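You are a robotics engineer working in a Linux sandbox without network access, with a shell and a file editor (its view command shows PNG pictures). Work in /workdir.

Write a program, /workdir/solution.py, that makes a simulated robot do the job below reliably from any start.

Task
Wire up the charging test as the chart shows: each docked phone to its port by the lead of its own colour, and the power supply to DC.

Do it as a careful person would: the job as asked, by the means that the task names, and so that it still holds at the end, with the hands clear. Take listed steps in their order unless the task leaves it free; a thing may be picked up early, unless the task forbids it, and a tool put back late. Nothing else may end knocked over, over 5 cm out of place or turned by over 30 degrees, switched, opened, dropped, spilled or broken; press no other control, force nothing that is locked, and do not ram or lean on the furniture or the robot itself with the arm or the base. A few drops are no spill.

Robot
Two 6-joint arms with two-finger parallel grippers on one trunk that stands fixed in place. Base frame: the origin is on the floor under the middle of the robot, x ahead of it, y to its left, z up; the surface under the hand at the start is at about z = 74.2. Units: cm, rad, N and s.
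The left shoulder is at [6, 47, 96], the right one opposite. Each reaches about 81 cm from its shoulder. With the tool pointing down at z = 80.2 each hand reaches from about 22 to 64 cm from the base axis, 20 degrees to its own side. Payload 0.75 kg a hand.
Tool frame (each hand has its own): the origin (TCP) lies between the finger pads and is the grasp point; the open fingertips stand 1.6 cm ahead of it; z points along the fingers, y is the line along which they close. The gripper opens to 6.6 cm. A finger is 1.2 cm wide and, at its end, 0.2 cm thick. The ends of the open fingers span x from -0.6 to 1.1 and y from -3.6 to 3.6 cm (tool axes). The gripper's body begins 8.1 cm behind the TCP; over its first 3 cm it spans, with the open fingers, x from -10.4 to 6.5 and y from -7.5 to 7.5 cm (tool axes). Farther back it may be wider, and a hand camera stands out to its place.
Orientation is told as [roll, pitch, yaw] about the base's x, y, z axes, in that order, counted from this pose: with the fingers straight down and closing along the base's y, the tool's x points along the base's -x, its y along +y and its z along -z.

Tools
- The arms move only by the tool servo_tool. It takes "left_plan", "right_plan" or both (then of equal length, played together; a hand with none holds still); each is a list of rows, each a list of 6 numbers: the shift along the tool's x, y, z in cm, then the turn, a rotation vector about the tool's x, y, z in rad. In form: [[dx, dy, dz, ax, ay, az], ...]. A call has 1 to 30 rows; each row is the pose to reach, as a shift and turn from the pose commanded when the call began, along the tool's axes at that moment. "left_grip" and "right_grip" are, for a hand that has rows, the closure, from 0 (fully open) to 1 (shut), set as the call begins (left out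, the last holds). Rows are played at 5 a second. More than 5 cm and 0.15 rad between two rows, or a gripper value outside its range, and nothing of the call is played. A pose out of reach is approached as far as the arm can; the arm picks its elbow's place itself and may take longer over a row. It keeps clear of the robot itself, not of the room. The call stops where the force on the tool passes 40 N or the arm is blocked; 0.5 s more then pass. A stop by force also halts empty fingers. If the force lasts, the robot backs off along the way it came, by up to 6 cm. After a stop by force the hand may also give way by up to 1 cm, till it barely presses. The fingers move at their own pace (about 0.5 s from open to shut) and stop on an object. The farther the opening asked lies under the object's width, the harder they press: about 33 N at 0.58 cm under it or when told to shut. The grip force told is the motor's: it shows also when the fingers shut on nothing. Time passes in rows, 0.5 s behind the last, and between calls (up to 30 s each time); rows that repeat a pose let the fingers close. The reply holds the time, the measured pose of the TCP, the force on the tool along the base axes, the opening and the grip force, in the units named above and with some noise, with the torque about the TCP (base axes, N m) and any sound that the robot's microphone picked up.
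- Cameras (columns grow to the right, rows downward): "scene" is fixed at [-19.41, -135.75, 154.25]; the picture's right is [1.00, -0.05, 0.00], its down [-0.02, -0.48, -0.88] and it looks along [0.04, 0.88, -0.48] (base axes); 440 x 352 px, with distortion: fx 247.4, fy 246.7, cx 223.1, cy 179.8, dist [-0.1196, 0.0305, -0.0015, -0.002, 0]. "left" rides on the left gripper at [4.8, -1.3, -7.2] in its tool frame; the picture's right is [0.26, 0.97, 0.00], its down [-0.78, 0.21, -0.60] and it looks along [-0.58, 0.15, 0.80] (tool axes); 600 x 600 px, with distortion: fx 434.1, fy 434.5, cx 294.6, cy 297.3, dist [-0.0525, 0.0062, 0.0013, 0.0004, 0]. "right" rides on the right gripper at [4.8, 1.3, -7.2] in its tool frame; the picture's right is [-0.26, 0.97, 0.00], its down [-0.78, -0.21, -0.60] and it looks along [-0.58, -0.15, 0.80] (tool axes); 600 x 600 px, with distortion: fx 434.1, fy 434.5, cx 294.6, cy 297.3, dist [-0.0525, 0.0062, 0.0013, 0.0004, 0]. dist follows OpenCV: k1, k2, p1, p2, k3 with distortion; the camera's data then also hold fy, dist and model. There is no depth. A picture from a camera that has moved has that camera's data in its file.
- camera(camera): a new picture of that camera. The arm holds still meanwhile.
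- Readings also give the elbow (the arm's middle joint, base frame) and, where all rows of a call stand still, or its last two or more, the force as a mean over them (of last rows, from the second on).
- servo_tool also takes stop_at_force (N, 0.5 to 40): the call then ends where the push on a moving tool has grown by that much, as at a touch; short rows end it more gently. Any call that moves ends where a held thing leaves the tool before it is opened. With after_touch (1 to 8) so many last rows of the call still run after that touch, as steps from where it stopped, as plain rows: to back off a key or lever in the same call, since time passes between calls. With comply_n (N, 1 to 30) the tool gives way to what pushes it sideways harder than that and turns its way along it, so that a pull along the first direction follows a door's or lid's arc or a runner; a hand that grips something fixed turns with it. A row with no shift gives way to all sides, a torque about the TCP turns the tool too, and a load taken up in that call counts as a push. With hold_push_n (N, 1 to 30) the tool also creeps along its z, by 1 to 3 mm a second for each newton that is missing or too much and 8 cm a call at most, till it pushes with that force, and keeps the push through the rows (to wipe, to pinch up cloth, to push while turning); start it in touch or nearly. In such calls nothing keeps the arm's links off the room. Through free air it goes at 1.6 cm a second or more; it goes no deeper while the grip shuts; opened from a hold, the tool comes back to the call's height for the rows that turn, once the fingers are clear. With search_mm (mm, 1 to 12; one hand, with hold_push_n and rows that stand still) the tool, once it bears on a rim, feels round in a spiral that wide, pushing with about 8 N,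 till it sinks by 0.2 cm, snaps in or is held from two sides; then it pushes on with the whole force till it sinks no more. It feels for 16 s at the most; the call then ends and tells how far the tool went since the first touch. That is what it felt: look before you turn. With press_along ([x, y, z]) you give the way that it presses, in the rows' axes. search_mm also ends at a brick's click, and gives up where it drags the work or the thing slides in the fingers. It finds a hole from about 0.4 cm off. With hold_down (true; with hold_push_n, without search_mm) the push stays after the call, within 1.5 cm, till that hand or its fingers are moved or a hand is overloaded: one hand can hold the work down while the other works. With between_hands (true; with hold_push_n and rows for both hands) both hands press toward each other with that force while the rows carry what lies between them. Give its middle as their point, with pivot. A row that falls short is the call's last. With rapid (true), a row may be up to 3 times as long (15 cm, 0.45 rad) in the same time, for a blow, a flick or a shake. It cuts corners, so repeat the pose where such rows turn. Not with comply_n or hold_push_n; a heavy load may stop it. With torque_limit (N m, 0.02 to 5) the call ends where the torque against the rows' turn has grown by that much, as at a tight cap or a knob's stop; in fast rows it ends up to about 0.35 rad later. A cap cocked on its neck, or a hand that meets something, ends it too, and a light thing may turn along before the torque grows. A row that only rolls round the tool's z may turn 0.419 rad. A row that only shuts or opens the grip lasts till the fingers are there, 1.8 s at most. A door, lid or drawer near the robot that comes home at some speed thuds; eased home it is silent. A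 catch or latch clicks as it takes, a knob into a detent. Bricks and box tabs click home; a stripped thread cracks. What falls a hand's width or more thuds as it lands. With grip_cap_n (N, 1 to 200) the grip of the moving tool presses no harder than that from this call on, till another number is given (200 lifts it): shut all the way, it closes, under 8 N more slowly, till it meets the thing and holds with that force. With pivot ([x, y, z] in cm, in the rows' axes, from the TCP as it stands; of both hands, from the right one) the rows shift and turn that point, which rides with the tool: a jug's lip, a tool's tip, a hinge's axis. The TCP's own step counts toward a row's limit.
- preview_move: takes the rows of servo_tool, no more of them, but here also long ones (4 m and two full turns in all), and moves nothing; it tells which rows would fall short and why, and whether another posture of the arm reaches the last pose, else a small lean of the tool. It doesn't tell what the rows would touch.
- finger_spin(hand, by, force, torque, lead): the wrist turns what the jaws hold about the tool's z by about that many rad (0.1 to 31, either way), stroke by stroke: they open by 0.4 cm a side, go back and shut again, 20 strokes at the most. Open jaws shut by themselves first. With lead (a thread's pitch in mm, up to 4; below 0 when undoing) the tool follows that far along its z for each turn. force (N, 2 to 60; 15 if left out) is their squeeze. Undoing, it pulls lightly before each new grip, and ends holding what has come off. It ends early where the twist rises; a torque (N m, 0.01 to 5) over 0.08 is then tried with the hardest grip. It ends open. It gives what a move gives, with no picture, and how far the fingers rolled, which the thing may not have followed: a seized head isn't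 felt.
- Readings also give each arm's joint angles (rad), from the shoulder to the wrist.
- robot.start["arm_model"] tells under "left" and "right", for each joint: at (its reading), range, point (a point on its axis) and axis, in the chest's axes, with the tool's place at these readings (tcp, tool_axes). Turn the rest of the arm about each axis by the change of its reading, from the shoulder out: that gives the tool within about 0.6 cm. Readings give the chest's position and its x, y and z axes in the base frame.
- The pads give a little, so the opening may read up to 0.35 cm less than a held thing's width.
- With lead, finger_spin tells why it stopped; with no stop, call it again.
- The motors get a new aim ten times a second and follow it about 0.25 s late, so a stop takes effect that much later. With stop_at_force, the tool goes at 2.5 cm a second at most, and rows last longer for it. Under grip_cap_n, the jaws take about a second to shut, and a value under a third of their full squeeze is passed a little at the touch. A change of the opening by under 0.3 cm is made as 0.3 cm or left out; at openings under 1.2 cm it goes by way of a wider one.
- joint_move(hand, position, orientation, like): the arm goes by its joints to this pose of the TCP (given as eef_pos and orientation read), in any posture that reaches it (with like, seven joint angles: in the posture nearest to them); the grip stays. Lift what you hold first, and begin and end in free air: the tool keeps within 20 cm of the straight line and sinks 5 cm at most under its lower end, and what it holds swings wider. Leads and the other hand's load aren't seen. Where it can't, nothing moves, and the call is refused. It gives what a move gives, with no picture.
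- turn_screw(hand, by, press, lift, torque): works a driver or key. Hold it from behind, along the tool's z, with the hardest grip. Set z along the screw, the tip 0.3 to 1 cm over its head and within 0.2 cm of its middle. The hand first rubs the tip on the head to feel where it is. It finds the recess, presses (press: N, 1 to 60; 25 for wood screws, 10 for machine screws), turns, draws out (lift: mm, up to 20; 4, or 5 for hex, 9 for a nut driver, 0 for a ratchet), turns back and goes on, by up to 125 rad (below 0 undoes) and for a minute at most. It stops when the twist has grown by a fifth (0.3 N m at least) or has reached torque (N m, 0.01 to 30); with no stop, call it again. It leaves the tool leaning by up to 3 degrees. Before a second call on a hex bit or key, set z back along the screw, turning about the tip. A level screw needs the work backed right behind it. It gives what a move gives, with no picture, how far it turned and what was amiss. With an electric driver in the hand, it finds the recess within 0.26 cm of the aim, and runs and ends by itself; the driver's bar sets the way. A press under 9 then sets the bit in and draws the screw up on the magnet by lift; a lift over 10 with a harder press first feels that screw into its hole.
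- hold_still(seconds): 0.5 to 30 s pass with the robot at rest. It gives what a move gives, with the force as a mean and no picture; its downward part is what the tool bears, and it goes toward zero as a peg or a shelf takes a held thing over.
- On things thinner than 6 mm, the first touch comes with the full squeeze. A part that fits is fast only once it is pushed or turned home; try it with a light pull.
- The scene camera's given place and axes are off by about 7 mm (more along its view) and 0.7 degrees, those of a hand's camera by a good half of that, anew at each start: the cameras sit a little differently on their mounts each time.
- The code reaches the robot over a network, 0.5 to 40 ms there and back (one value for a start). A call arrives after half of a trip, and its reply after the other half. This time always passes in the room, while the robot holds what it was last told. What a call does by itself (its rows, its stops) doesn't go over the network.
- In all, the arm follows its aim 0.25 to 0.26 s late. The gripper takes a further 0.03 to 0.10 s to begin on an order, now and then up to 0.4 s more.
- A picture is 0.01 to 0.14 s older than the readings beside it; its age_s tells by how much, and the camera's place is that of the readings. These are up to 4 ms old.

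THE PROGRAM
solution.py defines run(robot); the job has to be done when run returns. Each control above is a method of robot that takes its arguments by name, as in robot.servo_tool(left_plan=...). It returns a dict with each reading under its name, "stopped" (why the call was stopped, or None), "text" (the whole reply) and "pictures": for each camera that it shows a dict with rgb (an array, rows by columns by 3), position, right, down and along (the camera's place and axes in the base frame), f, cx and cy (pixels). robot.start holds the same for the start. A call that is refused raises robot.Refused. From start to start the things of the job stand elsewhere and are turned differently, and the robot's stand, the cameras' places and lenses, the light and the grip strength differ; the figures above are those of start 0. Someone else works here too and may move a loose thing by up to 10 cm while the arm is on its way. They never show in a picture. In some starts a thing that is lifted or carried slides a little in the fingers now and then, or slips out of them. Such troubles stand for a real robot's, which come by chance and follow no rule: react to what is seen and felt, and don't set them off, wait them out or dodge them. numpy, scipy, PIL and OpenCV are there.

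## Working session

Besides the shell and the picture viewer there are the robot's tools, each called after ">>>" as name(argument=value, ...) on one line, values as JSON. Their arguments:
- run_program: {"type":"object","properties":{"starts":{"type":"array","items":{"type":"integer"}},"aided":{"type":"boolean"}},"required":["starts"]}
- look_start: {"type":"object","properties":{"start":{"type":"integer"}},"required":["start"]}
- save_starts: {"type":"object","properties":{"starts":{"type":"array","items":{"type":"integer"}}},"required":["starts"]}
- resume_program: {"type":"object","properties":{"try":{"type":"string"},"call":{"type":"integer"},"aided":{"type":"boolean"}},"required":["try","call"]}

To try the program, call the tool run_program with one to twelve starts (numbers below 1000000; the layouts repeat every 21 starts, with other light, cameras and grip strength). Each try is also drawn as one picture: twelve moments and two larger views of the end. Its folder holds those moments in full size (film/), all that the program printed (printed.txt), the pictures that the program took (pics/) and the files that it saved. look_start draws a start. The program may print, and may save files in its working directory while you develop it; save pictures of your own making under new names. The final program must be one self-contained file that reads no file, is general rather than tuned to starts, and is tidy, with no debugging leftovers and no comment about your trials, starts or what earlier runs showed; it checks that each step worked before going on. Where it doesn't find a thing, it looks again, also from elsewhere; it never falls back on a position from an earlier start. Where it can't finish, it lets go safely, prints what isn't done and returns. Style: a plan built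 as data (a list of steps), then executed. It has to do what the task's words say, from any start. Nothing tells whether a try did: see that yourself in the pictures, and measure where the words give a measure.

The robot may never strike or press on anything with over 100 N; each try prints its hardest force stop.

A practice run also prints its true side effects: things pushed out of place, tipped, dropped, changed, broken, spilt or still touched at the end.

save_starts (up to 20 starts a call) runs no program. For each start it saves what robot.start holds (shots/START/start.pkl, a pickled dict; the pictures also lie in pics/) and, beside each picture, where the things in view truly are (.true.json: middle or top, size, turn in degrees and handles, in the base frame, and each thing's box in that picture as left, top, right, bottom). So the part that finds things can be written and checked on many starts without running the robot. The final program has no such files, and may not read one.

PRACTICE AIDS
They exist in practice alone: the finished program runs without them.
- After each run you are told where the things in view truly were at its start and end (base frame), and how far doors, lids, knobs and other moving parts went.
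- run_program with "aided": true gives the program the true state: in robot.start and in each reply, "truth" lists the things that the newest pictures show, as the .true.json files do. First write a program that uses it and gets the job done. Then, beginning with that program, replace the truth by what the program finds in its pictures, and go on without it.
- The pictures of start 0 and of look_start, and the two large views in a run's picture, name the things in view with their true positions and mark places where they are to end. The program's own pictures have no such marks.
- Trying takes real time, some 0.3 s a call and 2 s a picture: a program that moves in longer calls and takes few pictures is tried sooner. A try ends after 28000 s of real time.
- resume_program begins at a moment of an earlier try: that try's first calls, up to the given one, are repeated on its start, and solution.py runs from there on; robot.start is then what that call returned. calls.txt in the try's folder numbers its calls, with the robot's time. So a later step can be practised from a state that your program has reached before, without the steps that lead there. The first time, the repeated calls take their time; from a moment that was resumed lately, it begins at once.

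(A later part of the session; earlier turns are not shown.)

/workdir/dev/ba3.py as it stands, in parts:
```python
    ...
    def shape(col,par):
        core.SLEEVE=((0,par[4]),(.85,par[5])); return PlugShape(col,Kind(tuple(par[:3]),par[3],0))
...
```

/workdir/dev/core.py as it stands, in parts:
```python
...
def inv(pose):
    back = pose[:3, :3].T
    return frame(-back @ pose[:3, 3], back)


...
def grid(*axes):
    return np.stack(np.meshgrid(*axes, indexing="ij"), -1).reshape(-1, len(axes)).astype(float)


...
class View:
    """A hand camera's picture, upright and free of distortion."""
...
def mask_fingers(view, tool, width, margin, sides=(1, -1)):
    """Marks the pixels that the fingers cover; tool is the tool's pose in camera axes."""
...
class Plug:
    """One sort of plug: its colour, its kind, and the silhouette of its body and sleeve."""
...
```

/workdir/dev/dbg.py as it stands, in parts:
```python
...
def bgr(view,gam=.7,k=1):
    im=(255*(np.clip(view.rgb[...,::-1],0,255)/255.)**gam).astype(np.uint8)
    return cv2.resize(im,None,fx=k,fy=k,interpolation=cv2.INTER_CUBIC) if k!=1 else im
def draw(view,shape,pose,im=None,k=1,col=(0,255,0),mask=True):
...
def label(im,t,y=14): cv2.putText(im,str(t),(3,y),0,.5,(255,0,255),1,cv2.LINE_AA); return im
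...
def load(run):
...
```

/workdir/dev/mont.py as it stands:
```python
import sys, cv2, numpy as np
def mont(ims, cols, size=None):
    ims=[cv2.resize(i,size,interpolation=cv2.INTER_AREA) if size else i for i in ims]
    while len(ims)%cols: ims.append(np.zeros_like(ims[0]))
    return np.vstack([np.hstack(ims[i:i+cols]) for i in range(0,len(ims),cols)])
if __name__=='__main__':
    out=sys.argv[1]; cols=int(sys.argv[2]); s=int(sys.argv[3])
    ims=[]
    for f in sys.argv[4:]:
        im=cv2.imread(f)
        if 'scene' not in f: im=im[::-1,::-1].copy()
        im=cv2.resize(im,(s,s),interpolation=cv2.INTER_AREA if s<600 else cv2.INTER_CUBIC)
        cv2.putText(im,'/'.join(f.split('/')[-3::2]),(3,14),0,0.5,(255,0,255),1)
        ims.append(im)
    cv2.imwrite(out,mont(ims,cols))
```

```bash
cd /workdir; grep -v "   fit" runs/016_start0/out.txt | cut -c1-200 | awk '!/seen red wide|seen blue wide/ || NR<20' | head -150
```

```text
   3   seen green slim plug -11.2 34.4 -3 (0.91) green wide plug -11.7 25.4 -3 (0.90)
   5   seen red slim plug -4.1 2.6 -11 (0.70)
   5   seen yellow slim plug -11.9 10.7 -12 (0.94) yellow wide plug -14.2 1.6 -9 (0.90)
   5   seen green slim plug -11.2 34.6 -2 (0.91)
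   5   seen blue slim plug -15.2 -3.0 15 (0.96)
  12   seen black round plug -9.2 -32.2 -33 (0.91) black round plug -4.3 -24.6 -34 (0.84)
  14   seen red wide plug -5.9 -6.3 -11 (0.73)
  14   seen yellow wide plug -14.1 1.7 -10 (0.74) yellow slim plug -11.9 10.7 -12 (0.64)
  14   seen blue slim plug -15.2 -3.0 14 (0.97) blue wide plug -12.9 -11.9 15 (0.96)
  20 == STEP red wide plug into port 2
  22   seen red wide plug -5.9 -6.3 -11 (0.97) red slim plug -4.2 2.6 -11 (0.73)
  22   pick right tilt 36 0.6 0.7 [ -5.9   -6.26   0.45  -1.75   1.02 -10.74]
  29   gripped 1.59 [-0.04  0.    0.02  0.   -0.3   0.  ]
  44   approach True [ 0.01  0.11 -0.  ] slack 3.9
  48   heard snap
  48   push True 4:0.05,0.11,-0.01 8:0.25,-0.03,-0.01 12:0.44,-0.01,-0.01 15:0.79,-0.05,-0.01
  51 == STEP red slim plug into the red phone
  79 !! red slim plug into the red phone: the red slim plug is nowhere to be seen
  79 == STEP red slim plug into the red phone
  97   seen red slim plug -4.2 2.6 -11 (0.58)
 109 !! red slim plug into the red phone: the red slim plug is nowhere to be seen
 109 == STEP red slim plug into the red phone
 127   seen red slim plug -4.2 2.6 -11 (0.60)
 139 !! red slim plug into the red phone: the red slim plug is nowhere to be seen
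 139 == STEP red slim plug into the red phone
 146   seen red slim plug -4.0 2.6 -10 (0.56)
 161   seen red slim plug -4.2 2.6 -11 (0.59)
 173 !! red slim plug into the red phone: the red slim plug is nowhere to be seen
 173 == STEP red slim plug into the red phone
 191   seen red slim plug -4.2 2.6 -11 (0.59)
 203 !! red slim plug into the red phone: the red slim plug is nowhere to be seen
 203 == STEP green slim plug into the green phone
 206   seen green wide plug -11.7 25.4 -3 (0.95) green slim plug -11.2 34.4 -3 (0.92)
 208   pick left tilt 12 0.6 0.7 [-11.19  34.38   0.42   0.16   0.32  -2.94]
 215   gripped 1.19 [0.01 0.   0.02 0.   1.1  0.  ]
 217   set down [-14.    31.     0.39   0.     0.     0.  ]
 221 == STEP green slim plug into the green phone
 223   seen green slim plug -14.0 30.8 -3 (0.93)
 225   pick left tilt 12 0.6 0.7 [-14.    30.81   0.42   0.27   0.33  -3.41]
 232   gripped 1.19 [-0.29  0.   -0.03  0.    1.35  0.  ]
 234   set down [-13.    34.     0.39   0.     0.     0.  ]
 238 == STEP green slim plug into the green phone
 240   seen green slim plug -13.0 33.6 -1 (0.95) green wide plug -11.7 25.4 -3 (0.93)
 242   pick left tilt 12 0.6 0.7 [-12.95  33.61   0.42  -0.09   0.37  -0.78]
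 249   gripped 1.19 [ 0.03  0.   -0.    0.    0.62  0.  ]
 251   set down [-13.    30.     0.39   0.     0.     0.  ]
 255 == STEP green slim plug into the green phone
 257   seen green slim plug -13.0 29.7 -6 (0.98) green wide plug -11.8 25.4 -3 (0.89)
 259   pick left tilt 12 0.6 0.7 [-12.96  29.69   0.43  -2.15   0.17  -5.8 ]
 266   gripped 1.19 [-0.    0.   -0.    0.    0.93  0.  ]
 268   set down [-13.    33.     0.39   0.     0.     0.  ]
 272 == STEP green slim plug into the green phone
 274   seen green slim plug -13.1 32.8 -1 (0.95) green wide plug -11.8 25.4 -3 (0.94)
 276   pick left tilt 12 0.6 0.7 [-13.06  32.76   0.42   0.03   0.18  -1.32]
 283   gripped 1.19 [-0.    0.   -0.01  0.    1.01  0.  ]
 285   set down [-13.    36.     0.39   0.     0.     0.  ]
 289 == STEP green wide plug into port 4
 291   seen green slim plug -13.0 35.7 1 (0.98) green wide plug -11.8 25.4 -3 (0.95)
 293   pick left tilt 36 0.1 0.35 [-11.77  25.42   0.48   0.21   0.5   -2.92]
 300   gripped 1.59 [0.03 0.   0.04 0.   0.33 0.  ]
 302   set down [-19.     9.     0.44   0.     0.     0.  ]
 306 == STEP green wide plug into port 4
 309   seen green wide plug -18.9 8.9 -26 (0.98)
 312   pick left tilt 22 0.6 0.7 [-18.91   8.86   0.46  -1.7    0.63 -26.19]
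 319   gripped 1.59 [-0.04  0.   -0.02  0.    0.43  0.  ]
 321   set down [-7.    6.    0.44  0.    0.    0.  ]
 325 == STEP green wide plug into port 4
 327   seen green wide plug -6.8 6.3 -22 (0.96)
 329   pick left tilt 30 0.6 0.7 [ -6.83   6.27   0.49  -1.73   0.48 -22.32]
 336   gripped 1.59 [ 0.21  0.    0.07  0.   -0.83  0.  ]
 338   set down [-20.     8.     0.44   0.     0.     0.  ]
 342 == STEP green wide plug into port 4
 345   seen green wide plug -19.7 8.0 -26 (0.97)
 348   pick left tilt 30 0.6 0.7 [-19.75   8.05   0.45  -0.98   0.6  -26.4 ]
 355   gripped 1.59 [ 0.01  0.   -0.01  0.   -0.22  0.  ]
 357   set down [-7.    6.    0.44  0.    0.    0.  ]
 361 == STEP green wide plug into port 4
 363   seen green wide plug -7.0 6.1 -21 (0.98)
 365   pick left tilt 30 0.6 0.7 [ -7.     6.13   0.48  -1.73   0.22 -20.94]
 372   gripped 1.59 [ 0.04  0.    0.    0.   -0.67  0.  ]
 374   set down [-20.     8.     0.44   0.     0.     0.  ]
 378 == STEP yellow wide plug into port 1
 380   seen yellow slim plug -11.9 10.7 -12 (0.93) yellow wide plug -14.2 1.6 -10 (0.89)
 380   pick left tilt 30 0.1 0.35 [-14.17   1.6    0.59  -4.12   0.1  -10.46]
 387   gripped 1.59 [-0.06  0.    0.1   0.    2.24  0.  ]
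 403   approach True [ 0.02 -0.03  0.06] slack 4.1
 410   heard snap
 410   push True 4:0.14,0.09,0.06 8:0.18,0.10,0.06 12:0.25,0.09,0.04 15:0.39,0.08,0.06 15:0.55,0.07,0.06 15:0.75,0.07,0.07 15:0.85,0.06,0.05
 413 == STEP yellow slim plug into the yellow phone
 415   seen yellow slim plug -11.8 10.9 -28 (0.95)
 417   pick left tilt 22 0.6 0.7 [-11.78  10.87   0.44  -1.65  -0.1  -27.88]
 424   gripped 1.19 [0.09 0.   0.07 0.   1.32 0.  ]
 426   set down [-16.     3.     0.39   0.     0.     0.  ]
 430 == STEP yellow slim plug into the yellow phone
 433   seen yellow slim plug -14.7 2.8 -40 (0.97)
 435   pick right tilt 12 0.6 0.7 [-14.71   2.84   0.44  -1.1    0.27 -39.73]
 442   gripped 1.19 [-0.02  0.    0.18  0.    6.79  0.  ]
 444   set down [-14.    -4.     0.39   0.     0.     0.  ]
 448 == STEP yellow slim plug into the yellow phone
 450   seen yellow slim plug -13.5 -3.4 -45 (0.96)
 450   pick right tilt 30 0.6 0.7 [-13.46  -3.39   0.44  -0.8    0.76 -45.27]
 457   gripped 1.19 [-0.01  0.    0.12  0.    7.95  0.  ]
 474   approach True [0.01 0.12 0.02] slack 17.8
 478   heard snap
 478   push True 4:0.08,0.12,0.02 8:0.13,0.12,-0.00 12:0.17,0.14,-0.02 15:0.71,-0.02,0.08
 481 == STEP blue wide plug into port 3
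 483   pick right tilt 30 0.6 0.7 [-12.94 -11.81   0.44   1.12   1.03  14.72]
 490   gripped 1.59 [ 0.1   0.   -0.05  0.    0.02  0.  ]
 506   approach True [0.05 0.07 0.02] slack 6.0
 510   heard snap
 510   push True 4:0.07,0.09,0.01 8:0.08,0.10,0.00 12:0.45,0.01,-0.01 15:0.88,-0.01,-0.00
 513 == STEP blue slim plug into the blue phone
 540 !! blue slim plug into the blue phone: the blue slim plug is nowhere to be seen
 540 == STEP blue slim plug into the blue phone
 566 !! blue slim plug into the blue phone: the blue slim plug is nowhere to be seen
 566 == STEP blue slim plug into the blue phone
 592 !! blue slim plug into the blue phone: the blue slim plug is nowhere to be seen
 592 == STEP blue slim plug into the blue phone
 618 !! blue slim plug into the blue phone: the blue slim plug is nowhere to be seen
 618 == STEP blue slim plug into the blue phone
 644 !! blue slim plug into the blue phone: the blue slim plug is nowhere to be seen
 644 == STEP black round plug into the supply
 647   seen black round plug -9.2 -32.2 -33 (0.87)
 647   pick right tilt 22 0.6 0.7 [ -9.18 -32.17   0.5   -0.19   0.71 -32.9 ]
 654   gripped 1.08 [ 0.09  0.   -0.02  0.    1.13  0.  ]
 670   approach True [ 0.01  0.01 -0.02] slack 26.1
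 677   heard snap
 677   push True 4:0.20,0.02,-0.04 8:0.40,0.04,-0.02 12:0.54,0.01,-0.07 15:0.66,-0.00,-0.06 15:0.71,0.00,-0.07 17:0.81,0.01,-0.08 17:1.03,0.03,-0.06
 680 == STEP black round plug into port DC
 682   seen black round plug -4.2 -24.7 -31 (0.81)
 682   pick right tilt 30 0.6 0.7 [ -4.23 -24.67   0.49   0.5    0.52 -30.64]
 689   gripped 1.08 [-0.17  0.    0.02  0.    1.07  0.  ]
 704   approach True [ 0.05  0.05 -0.01] slack 11.3
 715   heard snap
 715   push True 4:0.17,-0.04,-0.02 8:0.42,-0.03,-0.05 12:0.50,-0.03,-0.09 15:0.57,-0.02,-0.08 15:0.57,-0.02,-0.09 17:0.62,-0.03,-0.09 19:0.65,-0.03,-0.08 21:0.86,-0.03,-0.09 21:0.90,-0.03,-0.09 23:0.
 719 !! Not done: red slim plug into the red phone
 719 !! Not done: green slim plug into the green phone
 719 !! Not done: green wide plug into port 4
 719 !! Not done: blue slim plug into the blue phone
```

View /workdir/runs/016_start0/film.png

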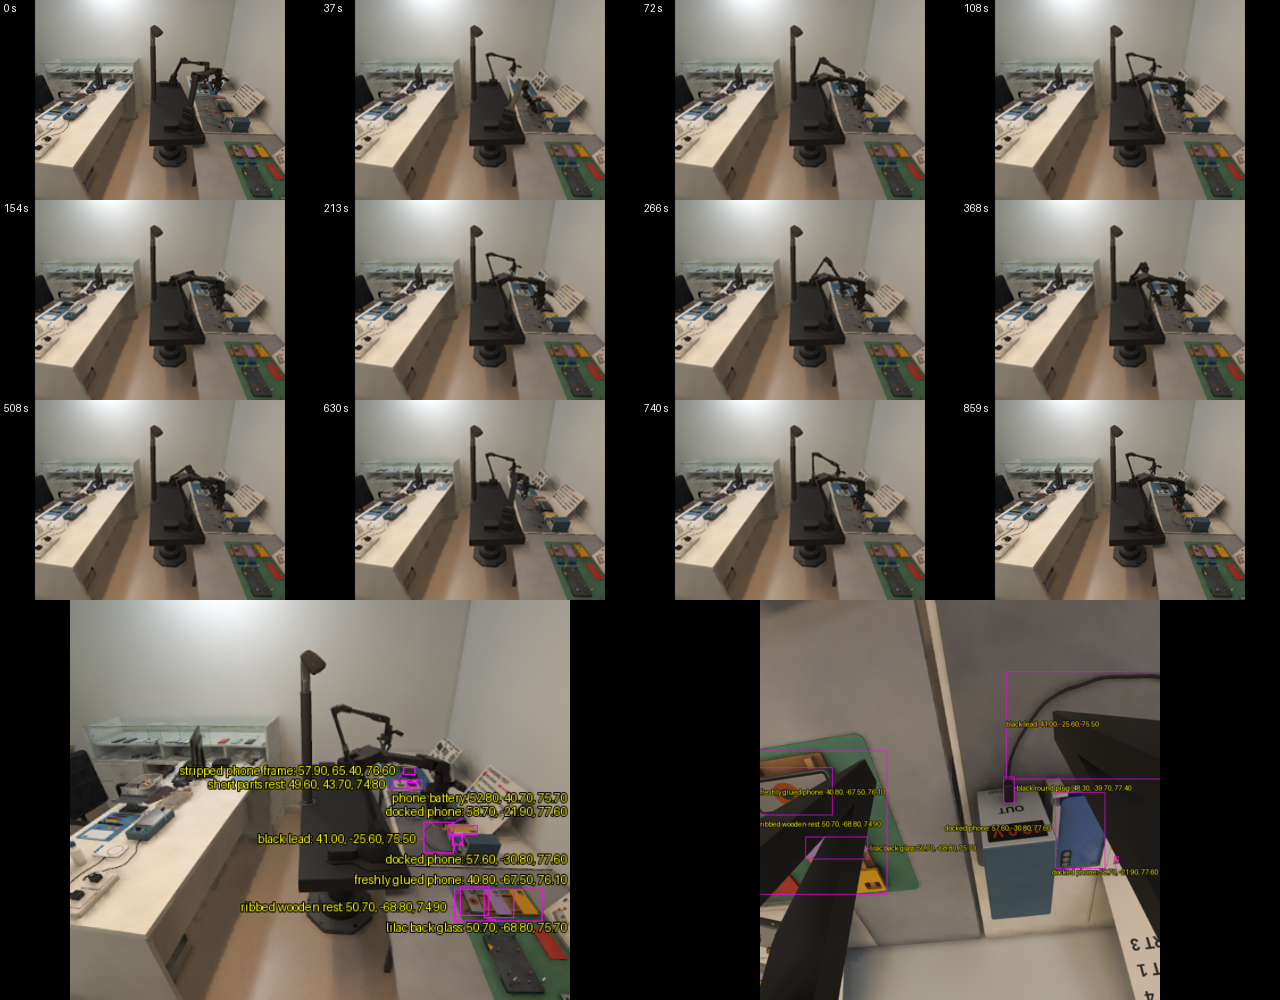

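```bash
cd /workdir/dev; cat > show.py <<'E'
"""show.py RUN cols size i j k...  : hand pictures with fits; 'a-b' for ranges; CROP=x0,y0,x1,y1"""
from dbg import *
import os
def recs(run):
    log,st,pic=load(run); R=pickle.load(open(f'/workdir/runs/{run}/rec.pkl','rb'))
    def view(r):
        v=View(pic(r['i'],r['hand'])); v.camera=r['camera']; mask_fingers(v,inv(r['mount']),r['width'],6); return v
    return log,st,R,view
if __name__=='__main__':
    run=glob.glob('/workdir/runs/'+sys.argv[1]+'*')[0].split('/')[-1]; log,st,R,view=recs(run); cols,size=map(int,sys.argv[2:4]); want=[]
    for a in sys.argv[4:]:
        lo,hi=map(int,(a.split('-')*2)[:2]); want+=[r for r in R if lo<=r['i']<=hi]
    ims=[]
    for r in want:
        v=view(r); im=bgr(v)
        if not os.environ.get('RAW'):
          for c,k,g,p,sup in r['fits']:
            v.clear[:]=1; draw(v,Plug(c,k),p,im,col=(255,0,255))
        if os.environ.get('CROP'): x0,y0,x1,y1=map(int,os.environ['CROP'].split(',')); im=im[y0:y1,x0:x1]
        im=cv2.resize(im,(size,size*im.shape[0]//im.shape[1]),interpolation=cv2.INTER_AREA if size<im.shape[1] else cv2.INTER_CUBIC)
        ims.append(label(im,f"{r['i']} {r['hand'][0]} "+' '.join('%.2f'%f[4] for f in r['fits'])))
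    cv2.imwrite('/workdir/dev/z.png',mont(ims,cols)); print([r['i'] for r in want])
E
python3 show.py 016_start0 4 450 3 5 12 14 20 52-54 480-483 513-516
```

```text
[3, 5, 12, 14, 20, 54, 483, 515]
```

View /workdir/dev/z.png

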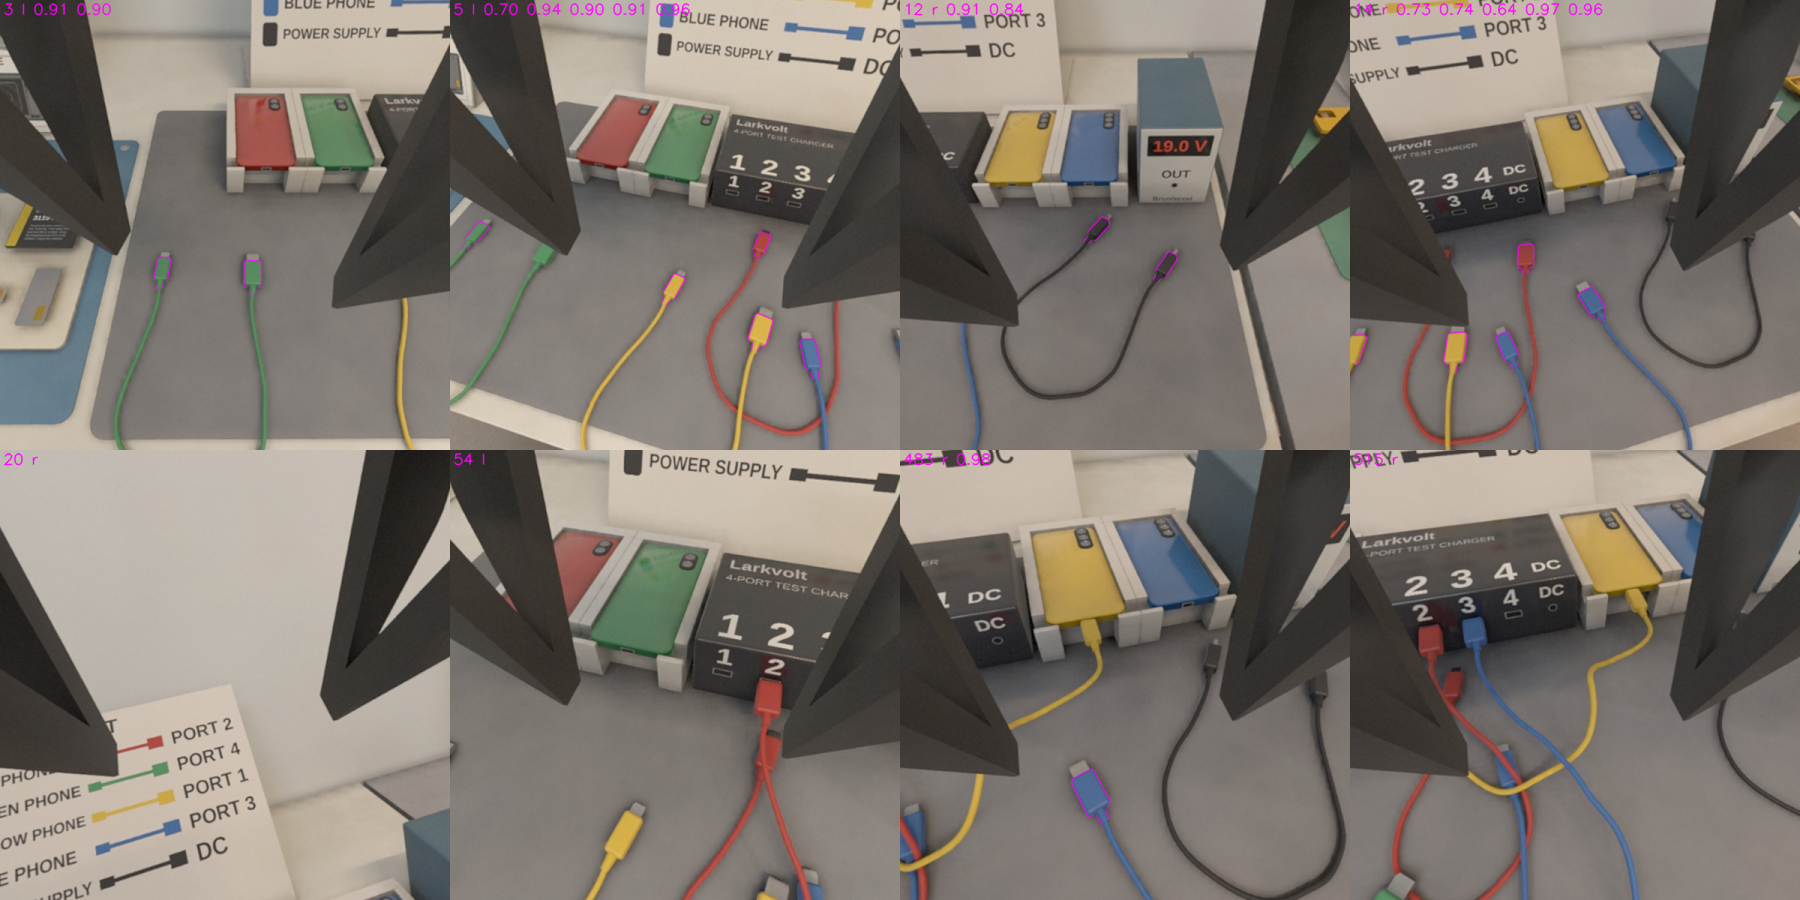

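```bash
cd /workdir/dev; cat > t7.py <<'E'
from show import *
log,st,R,view=recs('016_start0'); ims=[]
for i in (20,5):
  v=view([r for r in R if r['i']==i][0])
  for lean in (25,35,45):
    up=np.array([np.sin(lean*DEG),0,np.cos(lean*DEG)])
    g=grid(np.arange(14,-14,-1/12),np.arange(25,-25,-1/12)); P=(np.array([29,0,13.1])+g[:,:1]*up+g[:,1:]*Y).reshape(336,600,3)
    ims.append(label(v.at(bgr(v),P),lean))
cv2.imwrite('z.png',mont(ims,3))
E
python3 t7.py
```

```text
(no output)
```

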